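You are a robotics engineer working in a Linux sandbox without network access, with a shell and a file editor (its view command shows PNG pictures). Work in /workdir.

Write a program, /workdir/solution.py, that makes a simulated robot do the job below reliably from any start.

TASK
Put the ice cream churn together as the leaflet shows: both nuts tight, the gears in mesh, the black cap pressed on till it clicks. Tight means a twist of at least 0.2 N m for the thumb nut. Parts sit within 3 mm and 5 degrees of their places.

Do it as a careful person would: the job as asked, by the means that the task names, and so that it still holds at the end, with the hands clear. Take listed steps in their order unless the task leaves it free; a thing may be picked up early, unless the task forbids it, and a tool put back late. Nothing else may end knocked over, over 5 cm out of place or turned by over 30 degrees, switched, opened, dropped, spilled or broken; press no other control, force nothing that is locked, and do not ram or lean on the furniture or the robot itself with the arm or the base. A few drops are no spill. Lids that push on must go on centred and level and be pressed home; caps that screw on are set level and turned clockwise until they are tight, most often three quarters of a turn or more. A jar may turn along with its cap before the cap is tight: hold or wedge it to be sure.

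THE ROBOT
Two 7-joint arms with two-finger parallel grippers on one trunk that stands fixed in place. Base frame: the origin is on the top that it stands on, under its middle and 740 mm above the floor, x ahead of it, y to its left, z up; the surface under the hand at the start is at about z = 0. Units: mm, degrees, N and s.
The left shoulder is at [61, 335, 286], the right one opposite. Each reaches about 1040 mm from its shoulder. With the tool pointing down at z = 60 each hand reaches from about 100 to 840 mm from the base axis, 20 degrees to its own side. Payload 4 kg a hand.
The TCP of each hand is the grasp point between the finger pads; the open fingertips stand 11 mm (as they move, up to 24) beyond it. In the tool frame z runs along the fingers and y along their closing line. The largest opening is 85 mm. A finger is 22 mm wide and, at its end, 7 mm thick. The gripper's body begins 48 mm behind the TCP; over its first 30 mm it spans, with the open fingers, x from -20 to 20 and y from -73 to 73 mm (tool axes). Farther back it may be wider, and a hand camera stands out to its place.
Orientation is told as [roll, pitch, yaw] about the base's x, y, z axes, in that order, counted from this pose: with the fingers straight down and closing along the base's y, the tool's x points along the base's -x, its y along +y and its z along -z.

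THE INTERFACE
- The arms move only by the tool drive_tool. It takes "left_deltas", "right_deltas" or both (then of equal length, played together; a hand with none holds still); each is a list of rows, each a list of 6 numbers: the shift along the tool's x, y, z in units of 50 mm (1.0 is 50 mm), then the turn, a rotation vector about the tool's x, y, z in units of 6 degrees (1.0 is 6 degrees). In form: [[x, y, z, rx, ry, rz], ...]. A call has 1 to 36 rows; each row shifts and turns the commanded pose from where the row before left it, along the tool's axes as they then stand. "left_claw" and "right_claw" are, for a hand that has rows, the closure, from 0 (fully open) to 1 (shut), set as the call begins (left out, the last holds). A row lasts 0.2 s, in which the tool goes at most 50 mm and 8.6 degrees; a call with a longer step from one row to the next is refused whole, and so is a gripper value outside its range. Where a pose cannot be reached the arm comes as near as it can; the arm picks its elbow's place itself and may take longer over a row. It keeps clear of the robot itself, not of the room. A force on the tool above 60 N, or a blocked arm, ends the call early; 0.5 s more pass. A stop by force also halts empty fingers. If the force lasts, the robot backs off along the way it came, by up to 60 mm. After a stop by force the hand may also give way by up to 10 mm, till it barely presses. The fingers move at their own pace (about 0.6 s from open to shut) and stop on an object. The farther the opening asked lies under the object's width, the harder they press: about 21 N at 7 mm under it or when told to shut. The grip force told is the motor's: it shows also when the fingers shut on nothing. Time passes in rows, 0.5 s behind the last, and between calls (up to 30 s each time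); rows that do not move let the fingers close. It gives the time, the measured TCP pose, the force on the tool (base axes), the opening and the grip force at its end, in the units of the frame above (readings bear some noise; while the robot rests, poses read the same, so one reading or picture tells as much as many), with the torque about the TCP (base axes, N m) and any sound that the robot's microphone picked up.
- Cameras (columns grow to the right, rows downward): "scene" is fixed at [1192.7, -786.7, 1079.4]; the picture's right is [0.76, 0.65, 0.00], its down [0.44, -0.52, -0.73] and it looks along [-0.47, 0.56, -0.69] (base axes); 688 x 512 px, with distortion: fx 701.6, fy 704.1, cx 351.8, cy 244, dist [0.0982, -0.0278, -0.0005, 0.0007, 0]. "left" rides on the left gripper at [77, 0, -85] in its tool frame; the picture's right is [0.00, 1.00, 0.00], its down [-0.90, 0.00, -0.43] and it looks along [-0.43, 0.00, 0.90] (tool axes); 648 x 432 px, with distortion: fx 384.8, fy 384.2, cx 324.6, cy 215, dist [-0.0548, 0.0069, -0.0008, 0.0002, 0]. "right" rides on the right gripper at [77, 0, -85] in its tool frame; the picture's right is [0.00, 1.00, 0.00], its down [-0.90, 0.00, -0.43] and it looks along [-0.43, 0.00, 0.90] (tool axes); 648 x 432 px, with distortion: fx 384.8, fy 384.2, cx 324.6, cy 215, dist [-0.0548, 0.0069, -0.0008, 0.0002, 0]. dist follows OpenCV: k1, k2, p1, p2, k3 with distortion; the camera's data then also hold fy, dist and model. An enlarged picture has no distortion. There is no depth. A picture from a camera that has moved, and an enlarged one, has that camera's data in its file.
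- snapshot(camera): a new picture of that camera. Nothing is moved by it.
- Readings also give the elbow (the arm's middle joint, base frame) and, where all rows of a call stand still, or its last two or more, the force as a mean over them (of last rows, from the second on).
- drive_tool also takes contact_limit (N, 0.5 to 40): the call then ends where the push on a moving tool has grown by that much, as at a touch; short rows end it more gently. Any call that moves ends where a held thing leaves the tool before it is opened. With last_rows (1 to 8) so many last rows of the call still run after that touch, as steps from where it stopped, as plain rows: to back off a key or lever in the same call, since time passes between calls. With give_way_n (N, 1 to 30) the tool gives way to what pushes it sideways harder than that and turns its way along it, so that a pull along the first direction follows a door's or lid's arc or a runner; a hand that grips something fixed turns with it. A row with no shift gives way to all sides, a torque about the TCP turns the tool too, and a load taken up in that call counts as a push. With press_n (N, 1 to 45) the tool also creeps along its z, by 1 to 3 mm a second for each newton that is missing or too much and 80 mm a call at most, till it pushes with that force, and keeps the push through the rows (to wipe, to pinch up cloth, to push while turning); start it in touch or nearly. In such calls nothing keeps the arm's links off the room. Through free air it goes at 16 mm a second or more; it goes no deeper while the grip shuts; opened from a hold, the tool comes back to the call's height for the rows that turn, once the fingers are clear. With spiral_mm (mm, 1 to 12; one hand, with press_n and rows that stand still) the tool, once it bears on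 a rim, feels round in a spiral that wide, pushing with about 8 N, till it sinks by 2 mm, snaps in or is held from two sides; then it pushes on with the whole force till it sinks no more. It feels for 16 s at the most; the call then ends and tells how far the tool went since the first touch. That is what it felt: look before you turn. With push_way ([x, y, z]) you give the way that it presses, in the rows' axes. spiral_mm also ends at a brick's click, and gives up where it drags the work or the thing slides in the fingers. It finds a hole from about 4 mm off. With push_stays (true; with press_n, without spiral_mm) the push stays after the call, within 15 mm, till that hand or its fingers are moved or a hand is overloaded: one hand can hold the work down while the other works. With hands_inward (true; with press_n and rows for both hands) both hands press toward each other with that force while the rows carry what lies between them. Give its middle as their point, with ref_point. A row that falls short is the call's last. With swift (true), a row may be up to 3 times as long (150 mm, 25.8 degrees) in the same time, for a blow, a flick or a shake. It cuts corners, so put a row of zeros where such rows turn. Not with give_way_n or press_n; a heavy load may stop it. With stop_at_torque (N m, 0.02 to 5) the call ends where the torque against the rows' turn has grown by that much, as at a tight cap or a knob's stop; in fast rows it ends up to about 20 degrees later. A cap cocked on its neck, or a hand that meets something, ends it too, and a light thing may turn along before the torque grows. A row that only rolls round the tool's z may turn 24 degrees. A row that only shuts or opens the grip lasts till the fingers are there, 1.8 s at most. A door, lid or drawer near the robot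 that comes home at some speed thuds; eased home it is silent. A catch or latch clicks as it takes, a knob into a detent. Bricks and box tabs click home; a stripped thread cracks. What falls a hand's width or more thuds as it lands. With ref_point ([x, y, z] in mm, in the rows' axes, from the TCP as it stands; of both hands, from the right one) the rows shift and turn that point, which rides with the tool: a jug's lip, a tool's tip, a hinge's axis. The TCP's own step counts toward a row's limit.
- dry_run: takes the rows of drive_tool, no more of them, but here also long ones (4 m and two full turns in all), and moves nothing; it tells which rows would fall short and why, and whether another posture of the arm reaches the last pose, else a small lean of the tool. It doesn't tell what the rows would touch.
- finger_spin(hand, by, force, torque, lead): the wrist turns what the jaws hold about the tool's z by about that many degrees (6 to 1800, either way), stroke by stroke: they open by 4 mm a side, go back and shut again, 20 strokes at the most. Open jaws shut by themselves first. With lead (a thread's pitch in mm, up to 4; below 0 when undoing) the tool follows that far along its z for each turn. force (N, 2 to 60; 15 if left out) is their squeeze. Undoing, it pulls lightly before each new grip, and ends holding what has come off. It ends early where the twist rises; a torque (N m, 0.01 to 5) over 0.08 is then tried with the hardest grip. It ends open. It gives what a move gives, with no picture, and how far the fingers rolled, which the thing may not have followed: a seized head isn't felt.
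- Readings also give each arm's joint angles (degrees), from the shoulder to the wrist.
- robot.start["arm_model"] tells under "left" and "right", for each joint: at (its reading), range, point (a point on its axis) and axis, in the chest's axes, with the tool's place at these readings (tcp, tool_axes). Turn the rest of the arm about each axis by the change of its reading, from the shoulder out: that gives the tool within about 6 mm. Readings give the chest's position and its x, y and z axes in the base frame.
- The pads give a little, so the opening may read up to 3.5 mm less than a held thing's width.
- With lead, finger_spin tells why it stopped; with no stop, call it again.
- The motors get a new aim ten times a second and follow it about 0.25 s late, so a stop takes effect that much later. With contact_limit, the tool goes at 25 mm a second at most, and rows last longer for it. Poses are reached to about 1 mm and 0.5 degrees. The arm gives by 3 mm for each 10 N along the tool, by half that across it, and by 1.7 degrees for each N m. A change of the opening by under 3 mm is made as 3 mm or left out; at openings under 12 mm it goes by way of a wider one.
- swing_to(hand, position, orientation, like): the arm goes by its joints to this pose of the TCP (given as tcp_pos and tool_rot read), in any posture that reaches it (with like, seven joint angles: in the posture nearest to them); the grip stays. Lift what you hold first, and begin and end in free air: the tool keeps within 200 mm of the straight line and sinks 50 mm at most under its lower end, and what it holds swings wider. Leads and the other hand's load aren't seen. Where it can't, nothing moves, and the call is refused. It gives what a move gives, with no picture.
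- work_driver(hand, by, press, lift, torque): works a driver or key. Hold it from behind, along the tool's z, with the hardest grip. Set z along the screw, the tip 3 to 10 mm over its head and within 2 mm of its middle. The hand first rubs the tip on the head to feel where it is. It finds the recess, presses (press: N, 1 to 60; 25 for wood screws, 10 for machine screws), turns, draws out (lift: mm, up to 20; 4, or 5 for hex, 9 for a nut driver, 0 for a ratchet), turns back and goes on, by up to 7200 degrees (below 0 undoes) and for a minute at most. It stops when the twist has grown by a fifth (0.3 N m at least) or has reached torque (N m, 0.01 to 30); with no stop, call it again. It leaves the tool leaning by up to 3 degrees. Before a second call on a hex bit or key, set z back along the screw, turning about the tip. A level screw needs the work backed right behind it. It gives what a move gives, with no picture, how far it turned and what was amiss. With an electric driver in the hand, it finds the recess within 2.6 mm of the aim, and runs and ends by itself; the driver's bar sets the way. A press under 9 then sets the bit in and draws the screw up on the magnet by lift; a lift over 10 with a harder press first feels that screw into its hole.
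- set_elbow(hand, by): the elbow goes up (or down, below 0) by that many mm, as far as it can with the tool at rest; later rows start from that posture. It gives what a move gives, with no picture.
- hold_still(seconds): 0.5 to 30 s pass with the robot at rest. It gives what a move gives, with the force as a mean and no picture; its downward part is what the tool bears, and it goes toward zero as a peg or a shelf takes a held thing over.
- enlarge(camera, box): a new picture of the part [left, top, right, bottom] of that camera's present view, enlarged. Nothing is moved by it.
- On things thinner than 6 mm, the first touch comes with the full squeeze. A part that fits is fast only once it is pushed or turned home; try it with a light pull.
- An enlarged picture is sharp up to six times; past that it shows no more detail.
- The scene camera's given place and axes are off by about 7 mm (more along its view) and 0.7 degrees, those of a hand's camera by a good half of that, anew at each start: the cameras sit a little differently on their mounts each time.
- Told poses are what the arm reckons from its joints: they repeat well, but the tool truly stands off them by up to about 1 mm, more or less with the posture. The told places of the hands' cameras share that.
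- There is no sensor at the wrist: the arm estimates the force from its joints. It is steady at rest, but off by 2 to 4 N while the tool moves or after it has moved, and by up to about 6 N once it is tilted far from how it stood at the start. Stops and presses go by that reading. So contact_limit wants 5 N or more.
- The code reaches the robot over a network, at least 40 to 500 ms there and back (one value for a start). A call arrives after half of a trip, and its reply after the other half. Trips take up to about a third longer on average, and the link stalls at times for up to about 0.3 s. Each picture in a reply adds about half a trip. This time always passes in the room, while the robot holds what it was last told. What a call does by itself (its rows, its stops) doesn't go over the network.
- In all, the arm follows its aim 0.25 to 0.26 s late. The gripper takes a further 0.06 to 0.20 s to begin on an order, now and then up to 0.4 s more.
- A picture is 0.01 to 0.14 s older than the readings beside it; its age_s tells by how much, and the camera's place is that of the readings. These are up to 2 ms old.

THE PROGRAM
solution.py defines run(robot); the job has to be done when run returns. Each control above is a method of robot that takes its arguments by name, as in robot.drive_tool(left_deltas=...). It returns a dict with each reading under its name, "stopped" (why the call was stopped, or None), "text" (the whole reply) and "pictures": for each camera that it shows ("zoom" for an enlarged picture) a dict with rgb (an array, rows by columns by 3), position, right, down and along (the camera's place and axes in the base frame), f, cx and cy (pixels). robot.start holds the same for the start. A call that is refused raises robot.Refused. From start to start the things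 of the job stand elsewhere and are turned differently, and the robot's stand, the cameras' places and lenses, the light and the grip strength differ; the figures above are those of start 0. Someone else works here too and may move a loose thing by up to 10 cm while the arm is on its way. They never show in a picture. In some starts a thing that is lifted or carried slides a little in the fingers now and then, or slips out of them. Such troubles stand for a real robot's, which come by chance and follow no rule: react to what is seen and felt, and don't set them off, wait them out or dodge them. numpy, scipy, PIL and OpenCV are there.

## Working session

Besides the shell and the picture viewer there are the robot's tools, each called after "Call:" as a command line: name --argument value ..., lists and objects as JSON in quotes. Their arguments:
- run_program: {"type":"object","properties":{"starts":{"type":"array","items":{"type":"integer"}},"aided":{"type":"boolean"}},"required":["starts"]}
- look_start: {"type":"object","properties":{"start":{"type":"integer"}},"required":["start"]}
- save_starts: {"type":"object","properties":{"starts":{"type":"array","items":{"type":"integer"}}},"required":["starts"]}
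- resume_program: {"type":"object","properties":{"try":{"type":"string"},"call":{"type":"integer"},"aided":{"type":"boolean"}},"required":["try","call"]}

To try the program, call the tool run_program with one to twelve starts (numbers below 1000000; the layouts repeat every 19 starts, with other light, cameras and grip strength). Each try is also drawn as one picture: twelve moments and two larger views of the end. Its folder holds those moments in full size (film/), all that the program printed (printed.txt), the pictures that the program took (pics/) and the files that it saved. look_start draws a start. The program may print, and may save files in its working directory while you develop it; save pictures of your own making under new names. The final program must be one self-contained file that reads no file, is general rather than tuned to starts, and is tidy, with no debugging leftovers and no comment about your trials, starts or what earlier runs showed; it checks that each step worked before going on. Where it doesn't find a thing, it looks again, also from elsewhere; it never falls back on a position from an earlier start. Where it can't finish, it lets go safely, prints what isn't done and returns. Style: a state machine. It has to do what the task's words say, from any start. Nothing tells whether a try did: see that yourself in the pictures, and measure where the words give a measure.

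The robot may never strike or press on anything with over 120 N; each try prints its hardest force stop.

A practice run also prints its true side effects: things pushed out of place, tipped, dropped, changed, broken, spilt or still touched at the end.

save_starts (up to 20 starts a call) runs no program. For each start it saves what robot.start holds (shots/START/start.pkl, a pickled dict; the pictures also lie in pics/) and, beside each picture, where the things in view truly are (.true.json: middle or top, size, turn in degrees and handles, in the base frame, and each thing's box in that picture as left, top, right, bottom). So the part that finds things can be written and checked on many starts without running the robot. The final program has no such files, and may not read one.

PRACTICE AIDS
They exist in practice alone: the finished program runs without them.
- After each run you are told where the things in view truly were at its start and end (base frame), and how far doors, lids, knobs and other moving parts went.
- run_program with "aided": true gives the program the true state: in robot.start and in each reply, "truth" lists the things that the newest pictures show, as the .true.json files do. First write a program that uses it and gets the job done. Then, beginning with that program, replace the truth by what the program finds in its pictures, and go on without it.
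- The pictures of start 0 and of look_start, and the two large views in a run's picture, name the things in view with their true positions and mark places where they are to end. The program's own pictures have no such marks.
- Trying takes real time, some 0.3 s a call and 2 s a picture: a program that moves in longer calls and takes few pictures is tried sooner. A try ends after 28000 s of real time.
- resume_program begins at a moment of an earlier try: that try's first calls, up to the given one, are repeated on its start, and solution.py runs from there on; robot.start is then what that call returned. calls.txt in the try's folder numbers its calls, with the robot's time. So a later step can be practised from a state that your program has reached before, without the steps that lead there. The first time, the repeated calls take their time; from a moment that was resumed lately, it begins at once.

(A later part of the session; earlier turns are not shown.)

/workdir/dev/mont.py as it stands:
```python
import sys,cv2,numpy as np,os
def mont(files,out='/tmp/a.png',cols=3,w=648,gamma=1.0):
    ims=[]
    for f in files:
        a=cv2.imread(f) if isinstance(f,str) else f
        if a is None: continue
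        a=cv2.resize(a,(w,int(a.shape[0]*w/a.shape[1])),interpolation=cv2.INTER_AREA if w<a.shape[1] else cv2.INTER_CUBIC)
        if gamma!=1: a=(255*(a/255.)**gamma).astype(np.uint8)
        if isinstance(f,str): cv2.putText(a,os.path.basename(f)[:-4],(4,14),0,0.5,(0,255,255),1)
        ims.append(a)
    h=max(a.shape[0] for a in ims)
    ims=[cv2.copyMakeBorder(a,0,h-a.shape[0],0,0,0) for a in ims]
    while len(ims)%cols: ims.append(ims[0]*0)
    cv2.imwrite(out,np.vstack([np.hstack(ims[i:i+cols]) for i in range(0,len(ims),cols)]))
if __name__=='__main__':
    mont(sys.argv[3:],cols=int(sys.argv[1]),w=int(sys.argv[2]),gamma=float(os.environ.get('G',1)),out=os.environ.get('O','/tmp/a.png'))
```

Call:
run_program --starts '[0,6,14,16]' --aided true

```text
start 0: the program ran to its end; ended at 78 s after 45 calls; force stops 0; side effects: none; picture: runs/004_start0/film.png
truly, at the start (base frame, mm): steel canister middle [448.0, -375.0, 65.0], turned -102.0 degrees; freezer block middle [605.0, -105.0, 64.0], turned -90.0 degrees; freezer block middle [605.0, -193.0, 64.0], turned 90.0 degrees; freezer block middle [465.0, -115.0, 64.0], turned 90.0 degrees; freezer block middle [465.0, -183.0, 64.0], turned -90.0 degrees; churn paddle middle [445.0, 310.0, 94.0], turned 90.0 degrees; white canister lid middle [559.0, -295.0, 25.0], turned -84.0 degrees; red bridge middle [530.0, 221.0, 36.0], turned 0.0 degrees; small gear middle [673.0, 455.0, 17.0], turned 172.0 degrees; crank gear middle [695.0, 102.0, 28.0], turned -95.0 degrees; thumb nut middle [662.0, 214.0, 19.0], turned -30.0 degrees; thumb nut middle [497.0, 334.0, 19.0], turned -36.0 degrees; pin cap middle [397.0, 360.0, 20.0], turned 130.0 degrees; churn pail middle [500.0, 45.0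, 95.0], turned 90.0 degrees; ice cream churn leaflet middle [236.0, 71.0, 133.0], turned 86.0 degrees; ice cream churn board middle [530.0, 45.0, 17.0], turned 90.0 degrees
truly, at the end (base frame, mm): steel canister middle [448.0, -375.0, 65.0], turned -102.0 degrees; freezer block middle [605.0, -105.0, 64.0], turned -90.0 degrees; freezer block middle [605.0, -193.0, 64.0], turned 90.0 degrees; freezer block middle [465.0, -115.0, 64.0], turned 90.0 degrees; freezer block middle [465.0, -183.0, 64.0], turned -90.0 degrees; churn paddle middle [445.0, 310.0, 94.0], turned 90.0 degrees; white canister lid middle [559.0, -295.0, 25.0], turned -84.0 degrees; red bridge middle [530.0, 221.0, 36.0], turned 0.0 degrees; small gear middle [673.0, 455.0, 17.0], turned 172.0 degrees; crank gear middle [695.0, 102.0, 28.0], turned -95.0 degrees; thumb nut middle [662.0, 214.0, 19.0], turned -30.0 degrees; thumb nut middle [497.0, 334.0, 19.0], turned -36.0 degrees; yellow t-shirt middle [222.0, -559.0, 33.0], its own corners (two of the hem, then the upper outer ends) [[237.0, -515.0, 1.0], [241.0, -570.0, 1.0], [241.0, -658.0, 1.0], [170.0, -514.0, 1.0]], the middle of its top edge [220.0, -589.0, 57.0], 19% lying open; ice cream churn leaflet middle [236.0, 71.0, 133.0], turned 86.0 degrees
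6.0, 170.0, 168.0], 'yaw': 90.0, 'tilt': 0, 'foot_top_z': [11.0, 179.0]}, {'name': 'ice cream churn board', 'centre': [530.0, 45.0, 17.0], 'size': [800.0, 300.0, 33.0], 'yaw': 90.0, 'tilt': 0, 'foot_top_z': [0.0, 33.0]}, {'name': 'ice cream churn leaflet', 'centre': [236.0, 71.0, 133.0], 'size': [420.0, 193.0, 265.0], 'yaw': 86.0, 'tilt': 0, 'foot_top_z': [0.0, 265.0]}, {'name': 'yellow t-shirt', 'centre': [222.0, -559.0, 33.0], 'corners': [[245.0, -459.0, 8.0], [134.0, -545.0, 48.0], [228.0, -672.0, 9.0], [329.0, -592.0, 2.0]], 'top_z': 114.0, 'own_corners': [[237.0, -515.0, 1.0], [241.0, -570.0, 1.0], [241.0, -658.0, 1.0], [170.0, -514.0, 1.0]], 'lies_open': 0.19, 'neck': [220.0, -589.0, 57.0]}], 'pictures': {}}
left swing [350 400 330] err [ 0.4 -0.1  0.2] [0.  0.  0.1] sim 4.6 real 5.9 None [0.4, -1.9, 0.2] [79.2, 14.1, 111.8, 105.0, -13.3, 80.6, -144.7]
left swing [350 400 330] err [-0.1  0.1  0.3] [0.1 0.1 0.1] sim 1.1 real 2.6 None [0.9, 0.4, 1.0] [76.0, 16.8, 111.7, 105.0, -15.7, 81.7, -141.1]
right swing [500.  45. 280.] err [ 0.1 -0.3  0.2] [ 0.1 -0.1  0.2] sim 14.6 real 19.3 None [0.7, -0.2, -1.7] [26.5, 42.5, -32.9, 54.7, 21.6, 87.8, 127.3]
right move [500.  45. 280.] err [ 0.1  0.  -0.5] [-0.1  0.1 -0.3] sim 3.1 real 2.1 None [0.5, 0.1, -1.6] 34.3 0.1 [26.7, 42.7, -32.8, 54.3, 21.5, 88.2, 126.9] []
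34.3
right move [500.  45. 280.] err [ 0.  -0.1  0.7] [-0.1  0.1  0.2] sim 1.4 real 1.5 None [0.5, -0.1, -1.3] 85.2 0.1 [26.7, 42.7, -32.9, 54.1, 21.6, 88.4, 127.4] []
right move [500.  45. 280.] err [-1.7 -0.3 -1.7] [  0.24  -0.44 -17.1 ] sim 3.5 real 6.0 None [1.3, -0.2, 1.6] 85.2 0.0 [17.4, 69.8, -110.3, 55.3, 84.1, 117.3, 175.2] [('right hand out of reach, approached as far as the arm can', 'row 11 (row 11: joint 6, 7 at its end (1 is at the shoulder); short by 1.0 mm and 7.0 degrees)')]
right move [500.  45. 280.] err [-1.9 -0.1 -1.4] [   0.56   -0.17 -107.1 ] sim 1.4 real 1.7 None [1.3, -0.2, 1.6] 85.2 0.0 [17.4, 69.8, -110.2, 55.3, 84.0, 117.3, 175.2] [('right hand out of reach, approached as far as the arm can', 'row 1 (row 1: joint 6, 7 at its end (1 is at the shoulder); short by 1.0 mm and 7.0 degrees)')]
right move [500.  45. 280.] err [-0.2 -0.2  0.4] [-0.1  0.2  0.1] sim 5.4 real 6.9 None [0.1, 0.8, -1.0] 85.2 0.1 [17.0, 53.4, -70.3, 53.4, 49.6, 98.2, 23.3] []
right swing [ 350 -400  330] err [-0.1 -0.5  0.3] [ 0.3  0.1 -0. ] sim 8.4 real 10.3 None [0.5, 1.2, -1.0] [-126.4, -34.8, -66.9, 102.0, -31.8, 93.1, -118.0]
t1 1798364492.960887

start 6: the program ran to its end; ended at 56 s after 45 calls; force stops 0; side effects: none; picture: runs/004_start6/film.png
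truly, at the start (base frame, mm): steel canister middle [385.0, -375.0, 69.0], turned -175.0 degrees; freezer block middle [555.0, -155.0, 64.0], turned -90.0 degrees; freezer block middle [555.0, -243.0, 64.0], turned 90.0 degrees; freezer block middle [415.0, -165.0, 64.0], turned 90.0 degrees; freezer block middle [375.0, -262.0, 64.0], turned -147.0 degrees; churn paddle middle [395.0, 260.0, 94.0], turned 90.0 degrees; white canister lid middle [622.0, -348.0, 25.0], turned 84.0 degrees; red bridge middle [480.0, 171.0, 36.0], turned 0.0 degrees; small gear middle [625.0, 289.0, 22.0], turned -171.0 degrees; crank gear middle [550.0, 270.0, 31.0], turned 90.0 degrees; thumb nut middle [384.0, 355.0, 19.0], turned 89.0 degrees; thumb nut middle [534.0, 409.0, 12.0], turned -175.0 degrees; pin cap middle [483.0, 351.0, 20.0], turned 71.0 degrees; ice cream churn leaflet middle [207.0, 64.0, 133.0], turned 92.0 degrees; churn pail middle [450.0, -5.0, 95.0], turned 90.0 degrees; ice cream churn board middle [480.0, -5.0, 17.0], turned 90.0 degrees
truly, at the end (base frame, mm): steel canister middle [385.0, -375.0, 69.0], turned -175.0 degrees; freezer block middle [555.0, -155.0, 64.0], turned -90.0 degrees; freezer block middle [555.0, -243.0, 64.0], turned 90.0 degrees; freezer block middle [415.0, -165.0, 64.0], turned 90.0 degrees; freezer block middle [375.0, -262.0, 64.0], turned -147.0 degrees; churn paddle middle [395.0, 260.0, 94.0], turned 90.0 degrees; white canister lid middle [622.0, -348.0, 25.0], turned 84.0 degrees; red bridge middle [480.0, 171.0, 36.0], turned 0.0 degrees; small gear middle [625.0, 289.0, 22.0], turned -171.0 degrees; crank gear middle [550.0, 270.0, 31.0], turned 90.0 degrees; thumb nut middle [384.0, 355.0, 19.0], turned 89.0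 degrees; thumb nut middle [534.0, 409.0, 12.0], turned -175.0 degrees; pin cap middle [483.0, 351.0, 20.0], turned 71.0 degrees; yellow t-shirt middle [172.0, -609.0, 33.0], its own corners (two of the hem, then the upper outer ends) [[187.0, -565.0, 1.0], [191.0, -620.0, 1.0], [191.0, -708.0, 1.0], [120.0, -564.0, 1.0]], the middle of its top edge [170.0, -639.0, 57.0], 19% lying open; ice cream churn leaflet middle [207.0, 64.0, 133.0], turned 92.0 degrees
0, 26.0]}, {'name': 'thumb nut', 'centre': [534.0, 409.0, 12.0], 'size': [26.0, 26.0, 15.0], 'yaw': -175.0, 'tilt': 90, 'foot_top_z': [-5.0, 29.0]}, {'name': 'pin cap', 'centre': [483.0, 351.0, 20.0], 'size': [15.0, 15.0, 17.0], 'yaw': 71.0, 'tilt': 0, 'foot_top_z': [11.0, 28.0]}, {'name': 'churn pail', 'centre': [450.0, -5.0, 95.0], 'size': [196.0, 170.0, 168.0], 'yaw': 90.0, 'tilt': 0, 'foot_top_z': [11.0, 179.0]}, {'name': 'ice cream churn board', 'centre': [480.0, -5.0, 17.0], 'size': [800.0, 300.0, 33.0], 'yaw': 90.0, 'tilt': 0, 'foot_top_z': [0.0, 33.0]}, {'name': 'ice cream churn leaflet', 'centre': [207.0, 64.0, 133.0], 'size': [420.0, 193.0, 265.0], 'yaw': 92.0, 'tilt': 0, 'foot_top_z': [0.0, 265.0]}], 'pictures': {}}
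left swing [350 400 330] err [-0.1 -0.1 -0.2] [-0.1  0.  -0.1] sim 3.5 real 5.1 None [0.8, -1.0, -1.7] [79.7, 14.1, 112.3, 105.2, -13.3, 80.5, -144.5]
left swing [350 400 330] err [ 0.  -0.2 -0.1] [ 0.   0.  -0.1] sim 1.0 real 2.4 None [0.3, -3.0, -2.0] [75.6, 17.3, 111.9, 105.1, -16.2, 81.8, -140.3]
right swing [450.  -5. 280.] err [ 0.6  0.  -0.1] [0. 0. 0.] sim 4.6 real 6.5 None [-1.5, 1.0, -0.8] [14.5, 35.8, -47.0, 72.5, 25.6, 82.1, 120.7]
right move [450.  -5. 280.] err [-1.  -0.4  0. ] [0.1 0.  0. ] sim 1.8 real 2.0 None [-0.8, 1.2, -0.7] 34.5 0.1 [14.4, 35.6, -47.1, 72.9, 25.5, 81.9, 120.6] []
34.5
right move [450.  -5. 280.] err [ 0.5  0.7 -0.1] [ 0.1 -0.1  0. ] sim 1.3 real 1.6 None [-1.7, 1.4, -0.9] 84.7 0.1 [14.5, 35.8, -47.1, 72.5, 25.6, 82.0, 120.6] []
right move [450.  -5. 280.] err [-1.5 -0.7 -0.8] [-0.  -0.1 -5. ] sim 3.2 real 4.3 None [-0.7, 1.6, 0.2] 84.7 0.0 [9.1, 69.5, -113.5, 72.9, 75.5, 117.4, 175.2] [('right hand out of reach, approached as far as the arm can', 'row 12 (row 12: joint 6, 7 at its end (1 is at the shoulder); short by 1.0 mm and 5.0 degrees)')]
right move [450.  -5. 280.] err [-2.2 -1.  -0.7] [  0.15  -0.16 -94.5 ] sim 0.9 real 1.2 None [-0.5, 1.6, 0.2] 84.7 0.1 [9.1, 69.4, -113.5, 73.1, 75.4, 117.4, 175.4] [('right hand out of reach, approached as far as the arm can', 'row 1 (row 1: joint 6, 7 at its end (1 is at the shoulder); short by 1.0 mm and 8.0 degrees)')]
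right move [450.  -5. 280.] err [-0.5  0.6 -0.5] [ 0.1  0.1 -0.2] sim 5.0 real 6.8 None [-0.2, 1.0, -0.3] 84.7 0.1 [7.7, 43.6, -67.6, 72.3, 39.5, 88.2, 20.4] []
right swing [ 350 -400  330] err [ 0.1  0.  -0.4] [0.1 0.1 0.3] sim 7.8 real 10.7 None [-0.5, 1.3, -0.9] [-126.1, -34.9, -67.0, 102.1, -31.7, 92.8, -118.0]
t1 1798364467.0831053

start 14: the program ran to its end; ended at 63 s after 45 calls; force stops 0; side effects: none; picture: runs/004_start14/film.png
truly, at the start (base frame, mm): steel canister middle [686.0, -219.0, 69.0], turned 135.0 degrees; freezer block middle [643.0, 0.0, 64.0], turned -45.0 degrees; freezer block middle [665.0, -60.0, 64.0], turned -48.0 degrees; freezer block middle [504.0, -125.0, 64.0], turned 149.0 degrees; freezer block middle [557.0, -170.0, 64.0], turned -39.0 degrees; churn paddle middle [237.0, 180.0, 94.0], turned 135.0 degrees; white canister lid middle [780.0, -164.0, 25.0], turned 49.0 degrees; red bridge middle [360.0, 177.0, 36.0], turned 45.0 degrees; small gear middle [308.0, 327.0, 22.0], turned -43.0 degrees; crank gear middle [305.0, 244.0, 31.0], turned -139.0 degrees; thumb nut middle [282.0, 399.0, 19.0], turned -42.0 degrees; thumb nut middle [239.0, 105.0, 19.0], turned 160.0 degrees; pin cap middle [192.0, 145.0, 20.0], turned -93.0 degrees; churn pail middle [463.0, 32.0, 95.0], turned 135.0 degrees; ice cream churn leaflet middle [251.0, -154.0, 133.0], turned 144.0 degrees; ice cream churn board middle [484.0, 53.0, 17.0], turned 135.0 degrees
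truly, at the end (base frame, mm): steel canister middle [686.0, -219.0, 69.0], turned 135.0 degrees; freezer block middle [643.0, 0.0, 64.0], turned -45.0 degrees; freezer block middle [665.0, -60.0, 64.0], turned -48.0 degrees; freezer block middle [504.0, -125.0, 64.0], turned 149.0 degrees; freezer block middle [557.0, -170.0, 64.0], turned -39.0 degrees; churn paddle middle [237.0, 180.0, 94.0], turned 135.0 degrees; white canister lid middle [780.0, -164.0, 25.0], turned 49.0 degrees; red bridge middle [360.0, 177.0, 36.0], turned 45.0 degrees; small gear middle [308.0, 327.0, 22.0], turned -43.0 degrees; crank gear middle [305.0, 244.0, 31.0], turned -139.0 degrees; thumb nut middle [282.0, 399.0, 19.0], turned -42.0 degrees; thumb nut middle [239.0, 105.0, 19.0], turned 160.0 degrees; pin cap middle [192.0, 145.0, 20.0], turned -93.0 degrees; ice cream churn leaflet middle [251.0, -154.0, 133.0], turned 144.0 degrees
: 'thumb nut', 'centre': [239.0, 105.0, 19.0], 'size': [26.0, 26.0, 15.0], 'yaw': 160.0, 'tilt': 0, 'foot_top_z': [11.0, 26.0]}, {'name': 'pin cap', 'centre': [192.0, 145.0, 20.0], 'size': [15.0, 15.0, 17.0], 'yaw': -93.0, 'tilt': 0, 'foot_top_z': [11.0, 28.0]}, {'name': 'churn pail', 'centre': [463.0, 32.0, 95.0], 'size': [196.0, 170.0, 168.0], 'yaw': 135.0, 'tilt': 0, 'foot_top_z': [11.0, 179.0]}, {'name': 'ice cream churn board', 'centre': [484.0, 53.0, 17.0], 'size': [800.0, 300.0, 33.0], 'yaw': 135.0, 'tilt': 0, 'foot_top_z': [0.0, 33.0]}, {'name': 'ice cream churn leaflet', 'centre': [251.0, -154.0, 133.0], 'size': [420.0, 193.0, 265.0], 'yaw': 144.0, 'tilt': 0, 'foot_top_z': [0.0, 265.0]}], 'pictures': {}}
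left swing [350 400 330] err [ 0.   0.2 -0.1] [ 0.2 -0.1 -0.1] sim 4.1 real 5.6 None [-0.5, -2.9, -0.8] [79.7, 14.4, 112.5, 105.2, -13.4, 80.5, -144.2]
left swing [350 400 330] err [0.2 0.1 0. ] [ 0.2 -0.1 -0.1] sim 1.0 real 2.3 None [-0.1, -2.8, 1.2] [76.0, 17.2, 112.0, 105.1, -15.9, 81.6, -140.6]
right swing [463.  32. 280.] err [ 0.1 -0.3 -0.2] [0.2 0.1 0.1] sim 5.1 real 7.4 None [-0.7, -0.4, 1.7] [24.4, 37.4, -34.9, 64.7, 20.3, 83.5, 124.3]
right move [463.  32. 280.] err [ 0.  -0.1 -0.3] [-0.3  0.1  0.1] sim 2.4 real 1.8 None [-0.6, -0.9, 1.4] 34.0 0.0 [24.8, 37.6, -34.7, 64.3, 20.6, 84.0, 124.2] []
34.0
right move [463.  32. 280.] err [0.3 0.1 0.4] [-0.  -0.1 -0.4] sim 1.6 real 1.7 None [0.1, 0.3, 0.7] 85.3 0.0 [24.7, 37.4, -34.7, 64.6, 20.4, 83.6, 123.7] []
right move [463.  32. 280.] err [-1.5 -0.2 -0.1] [ 0.48 -0.34 -8.7 ] sim 3.4 real 5.9 None [-0.9, -0.6, 0.2] 85.3 0.0 [14.6, 69.7, -112.1, 65.0, 79.6, 117.4, 175.1] [('right hand out of reach, approached as far as the arm can', 'row 12 (row 12: joint 6, 7 at its end (1 is at the shoulder); short by 1.0 mm and 7.0 degrees)')]
right move [463.  32. 280.] err [-2.5  0.1  0.1] [ 5.70e-01  4.00e-02 -9.83e+01] sim 1.1 real 1.5 None [-0.4, -0.2, 0.3] 85.3 0.1 [14.6, 69.7, -112.1, 65.3, 79.4, 117.3, 175.4] [('right hand out of reach, approached as far as the arm can', 'row 1 (row 1: joint 6, 7 at its end (1 is at the shoulder); short by 1.0 mm and 7.0 degrees)')]
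right move [463.  32. 280.] err [-0.2 -0.8 -1.2] [-0.1  0.  -0.2] sim 5.3 real 7.2 None [-1.8, -0.1, 1.5] 85.3 0.1 [14.2, 47.0, -65.5, 64.2, 41.8, 91.4, 20.5] []
right swing [ 350 -400  330] err [-0.4 -0.2  0.3] [0.1 0.3 0.1] sim 8.1 real 11.2 None [0.1, -0.2, 0.4] [-126.2, -34.7, -67.2, 101.9, -31.5, 92.9, -118.3]
t1 1798364471.864977

start 16: the program ran to its end; ended at 59 s after 45 calls; force stops 0; side effects: none; picture: runs/004_start16/film.png
truly, at the start (base frame, mm): steel canister middle [452.0, -345.0, 69.0], turned -136.0 degrees; freezer block middle [621.0, -156.0, 64.0], turned -93.0 degrees; freezer block middle [605.0, -243.0, 64.0], turned 90.0 degrees; freezer block middle [465.0, -165.0, 64.0], turned 90.0 degrees; freezer block middle [410.0, -233.0, 64.0], turned 106.0 degrees; churn paddle middle [445.0, 260.0, 94.0], turned 90.0 degrees; white canister lid middle [620.0, -389.0, 25.0], turned 5.0 degrees; red bridge middle [530.0, 171.0, 36.0], turned 0.0 degrees; small gear middle [519.0, 286.0, 22.0], turned 82.0 degrees; crank gear middle [689.0, 311.0, 29.0], turned 107.0 degrees; thumb nut middle [667.0, 431.0, 8.0], turned 24.0 degrees; thumb nut middle [400.0, 298.0, 19.0], turned -70.0 degrees; pin cap middle [580.0, 249.0, 20.0], turned 4.0 degrees; churn pail middle [500.0, -5.0, 95.0], turned 90.0 degrees; ice cream churn board middle [530.0, -5.0, 17.0], turned 90.0 degrees; ice cream churn leaflet middle [220.0, -25.0, 133.0], turned 83.0 degrees
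truly, at the end (base frame, mm): steel canister middle [452.0, -345.0, 69.0], turned -136.0 degrees; freezer block middle [621.0, -156.0, 64.0], turned -93.0 degrees; freezer block middle [605.0, -243.0, 64.0], turned 90.0 degrees; freezer block middle [465.0, -165.0, 64.0], turned 90.0 degrees; freezer block middle [410.0, -233.0, 64.0], turned 106.0 degrees; churn paddle middle [445.0, 260.0, 94.0], turned 90.0 degrees; white canister lid middle [620.0, -389.0, 25.0], turned 5.0 degrees; red bridge middle [530.0, 171.0, 36.0], turned 0.0 degrees; small gear middle [519.0, 286.0, 22.0], turned 82.0 degrees; crank gear middle [689.0, 311.0, 29.0], turned 107.0 degrees; thumb nut middle [667.0, 431.0, 8.0], turned 24.0 degrees; thumb nut middle [400.0, 298.0, 19.0], turned -70.0 degrees; pin cap middle [580.0, 249.0, 20.0], turned 4.0 degrees; yellow t-shirt middle [222.0, -609.0, 33.0], its own corners (two of the hem, then the upper outer ends) [[237.0, -565.0, 1.0], [241.0, -620.0, 1.0], [241.0, -708.0, 1.0], [170.0, -564.0, 1.0]], the middle of its top edge [220.0, -639.0, 57.0], 19% lying open
 15.0]}, {'name': 'thumb nut', 'centre': [400.0, 298.0, 19.0], 'size': [26.0, 26.0, 15.0], 'yaw': -70.0, 'tilt': 0, 'foot_top_z': [11.0, 26.0]}, {'name': 'pin cap', 'centre': [580.0, 249.0, 20.0], 'size': [15.0, 15.0, 17.0], 'yaw': 4.0, 'tilt': 0, 'foot_top_z': [11.0, 28.0]}, {'name': 'churn pail', 'centre': [500.0, -5.0, 95.0], 'size': [196.0, 170.0, 168.0], 'yaw': 90.0, 'tilt': 0, 'foot_top_z': [11.0, 179.0]}, {'name': 'ice cream churn board', 'centre': [530.0, -5.0, 17.0], 'size': [800.0, 300.0, 33.0], 'yaw': 90.0, 'tilt': 0, 'foot_top_z': [0.0, 33.0]}, {'name': 'ice cream churn leaflet', 'centre': [220.0, -25.0, 133.0], 'size': [420.0, 193.0, 265.0], 'yaw': 83.0, 'tilt':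 0, 'foot_top_z': [0.0, 265.0]}], 'pictures': {}}
left swing [350 400 330] err [-0.5 -0.2 -0.3] [-0.1  0.1  0. ] sim 4.0 real 6.1 None [0.5, 0.5, 1.1] [79.4, 14.1, 112.0, 105.1, -13.3, 80.7, -144.6]
left swing [350 400 330] err [-0.1 -0.2  0. ] [-0.1  0.1  0. ] sim 1.0 real 2.3 None [-0.2, 1.2, 0.9] [75.5, 17.2, 111.7, 105.0, -16.2, 81.9, -140.5]
right swing [500.  -5. 280.] err [0.6 0.  0.3] [-0.3  0.  -0.2] sim 4.7 real 6.9 None [-0.7, -1.1, 0.1] [16.8, 40.2, -42.2, 62.6, 25.9, 86.1, 126.3]
right move [500.  -5. 280.] err [-0.6  0.   0.1] [0.2 0.1 0.3] sim 1.8 real 1.9 None [0.5, -2.0, 1.0] 34.5 0.0 [16.3, 40.0, -42.5, 63.2, 25.6, 85.5, 126.8] []
34.5
right move [500.  -5. 280.] err [ 0.3 -0.1 -0.1] [ 0.2  0.1 -0.2] sim 1.5 real 2.0 None [-1.0, -1.2, 0.4] 84.8 0.1 [16.4, 40.1, -42.4, 63.0, 25.6, 85.6, 126.4] []
right move [500.  -5. 280.] err [-1.4 -0.2 -1.2] [  0.15  -0.42 -15.1 ] sim 3.2 real 4.4 None [0.4, -0.5, 0.6] 84.8 0.2 [9.7, 69.5, -111.2, 63.7, 79.9, 117.2, 175.3] [('right hand out of reach, approached as far as the arm can', 'row 11 (row 11: joint 6, 7 at its end (1 is at the shoulder); short by 2.0 mm and 8.0 degrees)')]
right move [500.  -5. 280.] err [-2.9  0.2 -0.7] [   0.37   -0.29 -104.6 ] sim 0.9 real 1.5 None [0.0, -0.1, 0.8] 84.8 0.1 [9.7, 69.5, -111.2, 63.9, 79.7, 117.2, 175.5] [('right hand out of reach, approached as far as the arm can', 'row 1 (row 1: joint 6, 7 at its end (1 is at the shoulder); short by 1.0 mm and 7.0 degrees)')]
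right move [500.  -5. 280.] err [ 0.7 -0.5 -0.9] [ 0.3  0.1 -0.4] sim 4.9 real 6.4 None [-0.9, 0.2, -0.1] 84.8 0.1 [9.0, 48.0, -66.4, 62.8, 42.8, 92.1, 25.9] []
right swing [ 350 -400  330] err [0.1 0.  0.2] [0.2 0.2 0.1] sim 8.1 real 11.2 None [-0.6, 0.9, 1.8] [-126.3, -34.7, -67.2, 101.9, -31.6, 93.0, -118.2]
t1 1798364461.8697908
```

```bash
cd /workdir; grep -H "^t[01] " runs/*/printed.txt; cut -c1-250 runs/*_start0/printed.txt
```

```text
runs/004_start0/printed.txt:t0 1798364352.5562694
runs/004_start0/printed.txt:t1 1798364492.960887
runs/004_start14/printed.txt:t0 1798364350.6595032
runs/004_start14/printed.txt:t1 1798364471.864977
runs/004_start16/printed.txt:t0 1798364344.810566
runs/004_start16/printed.txt:t1 1798364461.8697908
runs/004_start6/printed.txt:t0 1798364355.3734937
runs/004_start6/printed.txt:t1 1798364467.0831053
t0 1798364352.5562694
right swing [ 350 -400  330] err [-0.2  0.5  0.2] [0.1 0.  0.1] sim 4.1 real 6.7 None [1.5, -0.7, 0.2] [79.6, 14.1, 112.1, 105.1, -13.3, 80.6, -144.5]
left swing [500.  45. 280.] err [-0.2 -0.2 -0.8] [ 0.1  0.1 -0. ] sim 1.6 real 2.9 None [-0.1, 0.0, -0.2] [18.7, 33.4, -26.1, 69.1, 14.2, 80.6, 136.7]
left move [500.  45. 280.] err [-0.1 -0.2  0.5] [0. 0. 0.] sim 3.1 real 2.3 None [-1.8, -0.8, -0.7] 34.3 0.0 [18.7, 33.2, -26.1, 69.1, 14.2, 80.7, 136.7] []
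34.3
left move [500.  45. 280.] err [0.7 0.7 0.4] [0.  0.  0.1] sim 1.9 real 2.5 None [-0.6, -1.1, -0.2] 84.7 0.1 [18.6, 33.3, -26.1, 69.0, 14.2, 80.7, 136.8] []
left move [500.  45. 280.] err [-0.8 -0.4  0.8] [ 0.   0.1 -0.2] sim 3.2 real 5.4 None [0.3, -0.1, 0.4] 84.7 0.0 [29.1, 31.1, -6.7, 69.5, 3.5, 79.7, 54.7] []
left move [500.  45. 280.] err [-0.2  0.1 -1.1] [-0.2 -0.2  0.3] sim 3.6 real 4.9 None [-0.7, -0.2, 0.1] 84.7 0.1 [41.0, 30.7, 14.6, 70.8, -7.6, 79.2, -27.3] []
left move [500.  45. 280.] err [ 0.1 -0.4  0.1] [ 0.2 -0.2 -0.2] sim 3.5 real 4.9 None [0.6, 0.0, -0.3] 84.7 0.0 [52.6, 33.0, 35.7, 70.9, -18.5, 81.7, -108.5] []
left move [500.6  44.6 280.1] err [0.5 0.8 0. ] [-0.2  0.2 -0.1] sim 1.4 real 1.5 None [0.1, 0.2, 0.7] 84.7 0.1 [51.9, 33.2, 35.5, 70.5, -18.9, 82.1, -108.2] []
left move [501.6  45.4 280.1] err [-0.3  0.  -0.1] [ 0.1 -0.1  0.3] sim 0.9 real 1.5 None [-1.2, -0.6, 0.8] 84.7 0.1 [52.3, 33.2, 35.7, 70.5, -18.7, 81.9, -108.8] []
left move [501.3  45.9 280. ] err [ 0.1 -0.6 -0.4] [ 0.1 -0.  -0.3] sim 1.0 real 2.3 None [-0.5, -1.1, -0.7] 84.7 0.1 [52.2, 33.2, 35.6, 70.5, -18.7, 81.9, -108.3] []
left move [501.4  44.8 279.6] err [0.  0.5 0.3] [0.1 0.  0.2] sim 1.0 real 1.5 None [-0.7, -0.7, -1.1] 84.7 0.1 [52.2, 33.2, 35.7, 70.5, -18.7, 81.9, -108.8] []
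left move [501.4  45.3 279.9] err [ 0.   0.  -0.1] [0.1 0.  0.2] sim 0.9 real 1.3 None [-0.7, -0.7, -1.2] 84.7 0.1 [52.2, 33.2, 35.7, 70.5, -18.7, 81.9, -108.8] []
left move [501.4  45.3 279.8] err [-0.2 -0.3  0.1] [-0.2  0.4 -0.3] sim 1.0 real 1.3 None [-0.7, 0.2, -1.0] 84.7 0.1 [51.8, 33.3, 35.4, 70.3, -19.0, 82.2, -108.1] []
left move [500.2  45.  279.9] err [0.1 0.6 0.6] [-0.2 -0.4  0.2] sim 0.9 real 1.5 None [-0.2, 0.8, 0.6] 84.7 0.0 [52.4, 32.7, 35.7, 71.2, -18.7, 81.2, -108.6] []
left move [500.3  45.6 275.5] err [ 0.1 -0.6 -0.6] [ 0.1 -0.  -0.3] sim 1.0 real 1.4 None [1.0, 0.1, 0.1] 84.7 0.0 [52.3, 33.3, 35.4, 71.4, -18.7, 81.0, -108.3] []
left move [500.4  45.  279.9] err [-0.4 -0.2  0.6] [0.1 0.  0.2] sim 1.0 real 2.2 None [-1.2, -0.3, -0.8] 84.7 0.0 [52.4, 33.1, 35.6, 70.7, -18.6, 81.9, -108.9] []
time_s: 33.1
left_tcp_pos: [500.0, 44.9, 280.3]
left_tool_rot: [0.0, 0.1, -89.8]
left_wrist_force: [-1.2, -0.3, -0.9]
left_mean force: [-1.24, -0.29, -0.86]
left_wrist_torque: [-0.02, -0.23, -0.12]
left_width: 84.7
left_grasp_force: 0.1
left_joint angles: [52.4, 33.1, 35.6, 70.7, -18.6, 81.9, -108.9]
left_elbow: [207.1, 149.9, 636.2]
right_tcp_pos: [349.8, -399.6, 330.3]
right_tool_rot: [0.1, 0.0, 0.1]
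right_wrist_force: [1.4, -0.8, 0.0]
right_mean force: [1.44, -0.84, 0.01]
right_wrist_torque: [0.15, 0.09, -0.08]
right_width: 85.2
right_grasp_force: 0.0
right_joint angles: [79.5, 14.1, 112.0, 105.0, -13.3, 80.7, -144.5]
right_elbow: [94.1, -225.9, 693.0]
chest position: [-0.2, -0.0, 285.7]
chest axes: [[1.0, 0.0, 0.0], [0.0, 1.0, 0.0], [0.0, 0.0, 1.0]]
{'stopped': None, 'text': 'left hand would fall short: row 1 (row 1: joint 6, 7 at its end (1 is at the shoulder); short by 2.0 mm and 20.0 degrees; another posture of the arm reaches the last pose)', 'left hand would fall short': 'row 1 (row 1: join
left swing [350 400 330] err [ 0.4 -0.1  0.2] [0.  0.  0.1] sim 4.6 real 5.9 None [0.4, -1.9, 0.2] [79.2, 14.1, 111.8, 105.0, -13.3, 80.6, -144.7]
left swing [350 400 330] err [-0.1  0.1  0.3] [0.1 0.1 0.1] sim 1.1 real 2.6 None [0.9, 0.4, 1.0] [76.0, 16.8, 111.7, 105.0, -15.7, 81.7, -141.1]
right swing [500.  45. 280.] err [ 0.1 -0.3  0.2] [ 0.1 -0.1  0.2] sim 14.6 real 19.3 None [0.7, -0.2, -1.7] [26.5, 42.5, -32.9, 54.7, 21.6, 87.8, 127.3]
right move [500.  45. 280.] err [ 0.1  0.  -0.5] [-0.1  0.1 -0.3] sim 3.1 real 2.1 None [0.5, 0.1, -1.6] 34.3 0.1 [26.7, 42.7, -32.8, 54.3, 21.5, 88.2, 126.9] []
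34.3
right move [500.  45. 280.] err [ 0.  -0.1  0.7] [-0.1  0.1  0.2] sim 1.4 real 1.5 None [0.5, -0.1, -1.3] 85.2 0.1 [26.7, 42.7, -32.9, 54.1, 21.6, 88.4, 127.4] []
right move [500.  45. 280.] err [-1.7 -0.3 -1.7] [  0.24  -0.44 -17.1 ] sim 3.5 real 6.0 None [1.3, -0.2, 1.6] 85.2 0.0 [17.4, 69.8, -110.3, 55.3, 84.1, 117.3, 175.2] [('right hand out of reach, approached as far as the arm can', 'row 11 (row 11: joi
right move [500.  45. 280.] err [-1.9 -0.1 -1.4] [   0.56   -0.17 -107.1 ] sim 1.4 real 1.7 None [1.3, -0.2, 1.6] 85.2 0.0 [17.4, 69.8, -110.2, 55.3, 84.0, 117.3, 175.2] [('right hand out of reach, approached as far as the arm can', 'row 1 (row 1: jo
right move [500.  45. 280.] err [-0.2 -0.2  0.4] [-0.1  0.2  0.1] sim 5.4 real 6.9 None [0.1, 0.8, -1.0] 85.2 0.1 [17.0, 53.4, -70.3, 53.4, 49.6, 98.2, 23.3] []
right swing [ 350 -400  330] err [-0.1 -0.5  0.3] [ 0.3  0.1 -0. ] sim 8.4 real 10.3 None [0.5, 1.2, -1.0] [-126.4, -34.8, -66.9, 102.0, -31.8, 93.1, -118.0]
t1 1798364492.960887
```

```bash
cd /workdir/runs; python3 ../dev/mont.py 3 648 004_start0/left_fing*.png 004_start6/right_fing*.png 004_start14/left_full.png 004_start16/left_pail90.png 004_start16/right_pail0.png
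```

```text
(no output)
```

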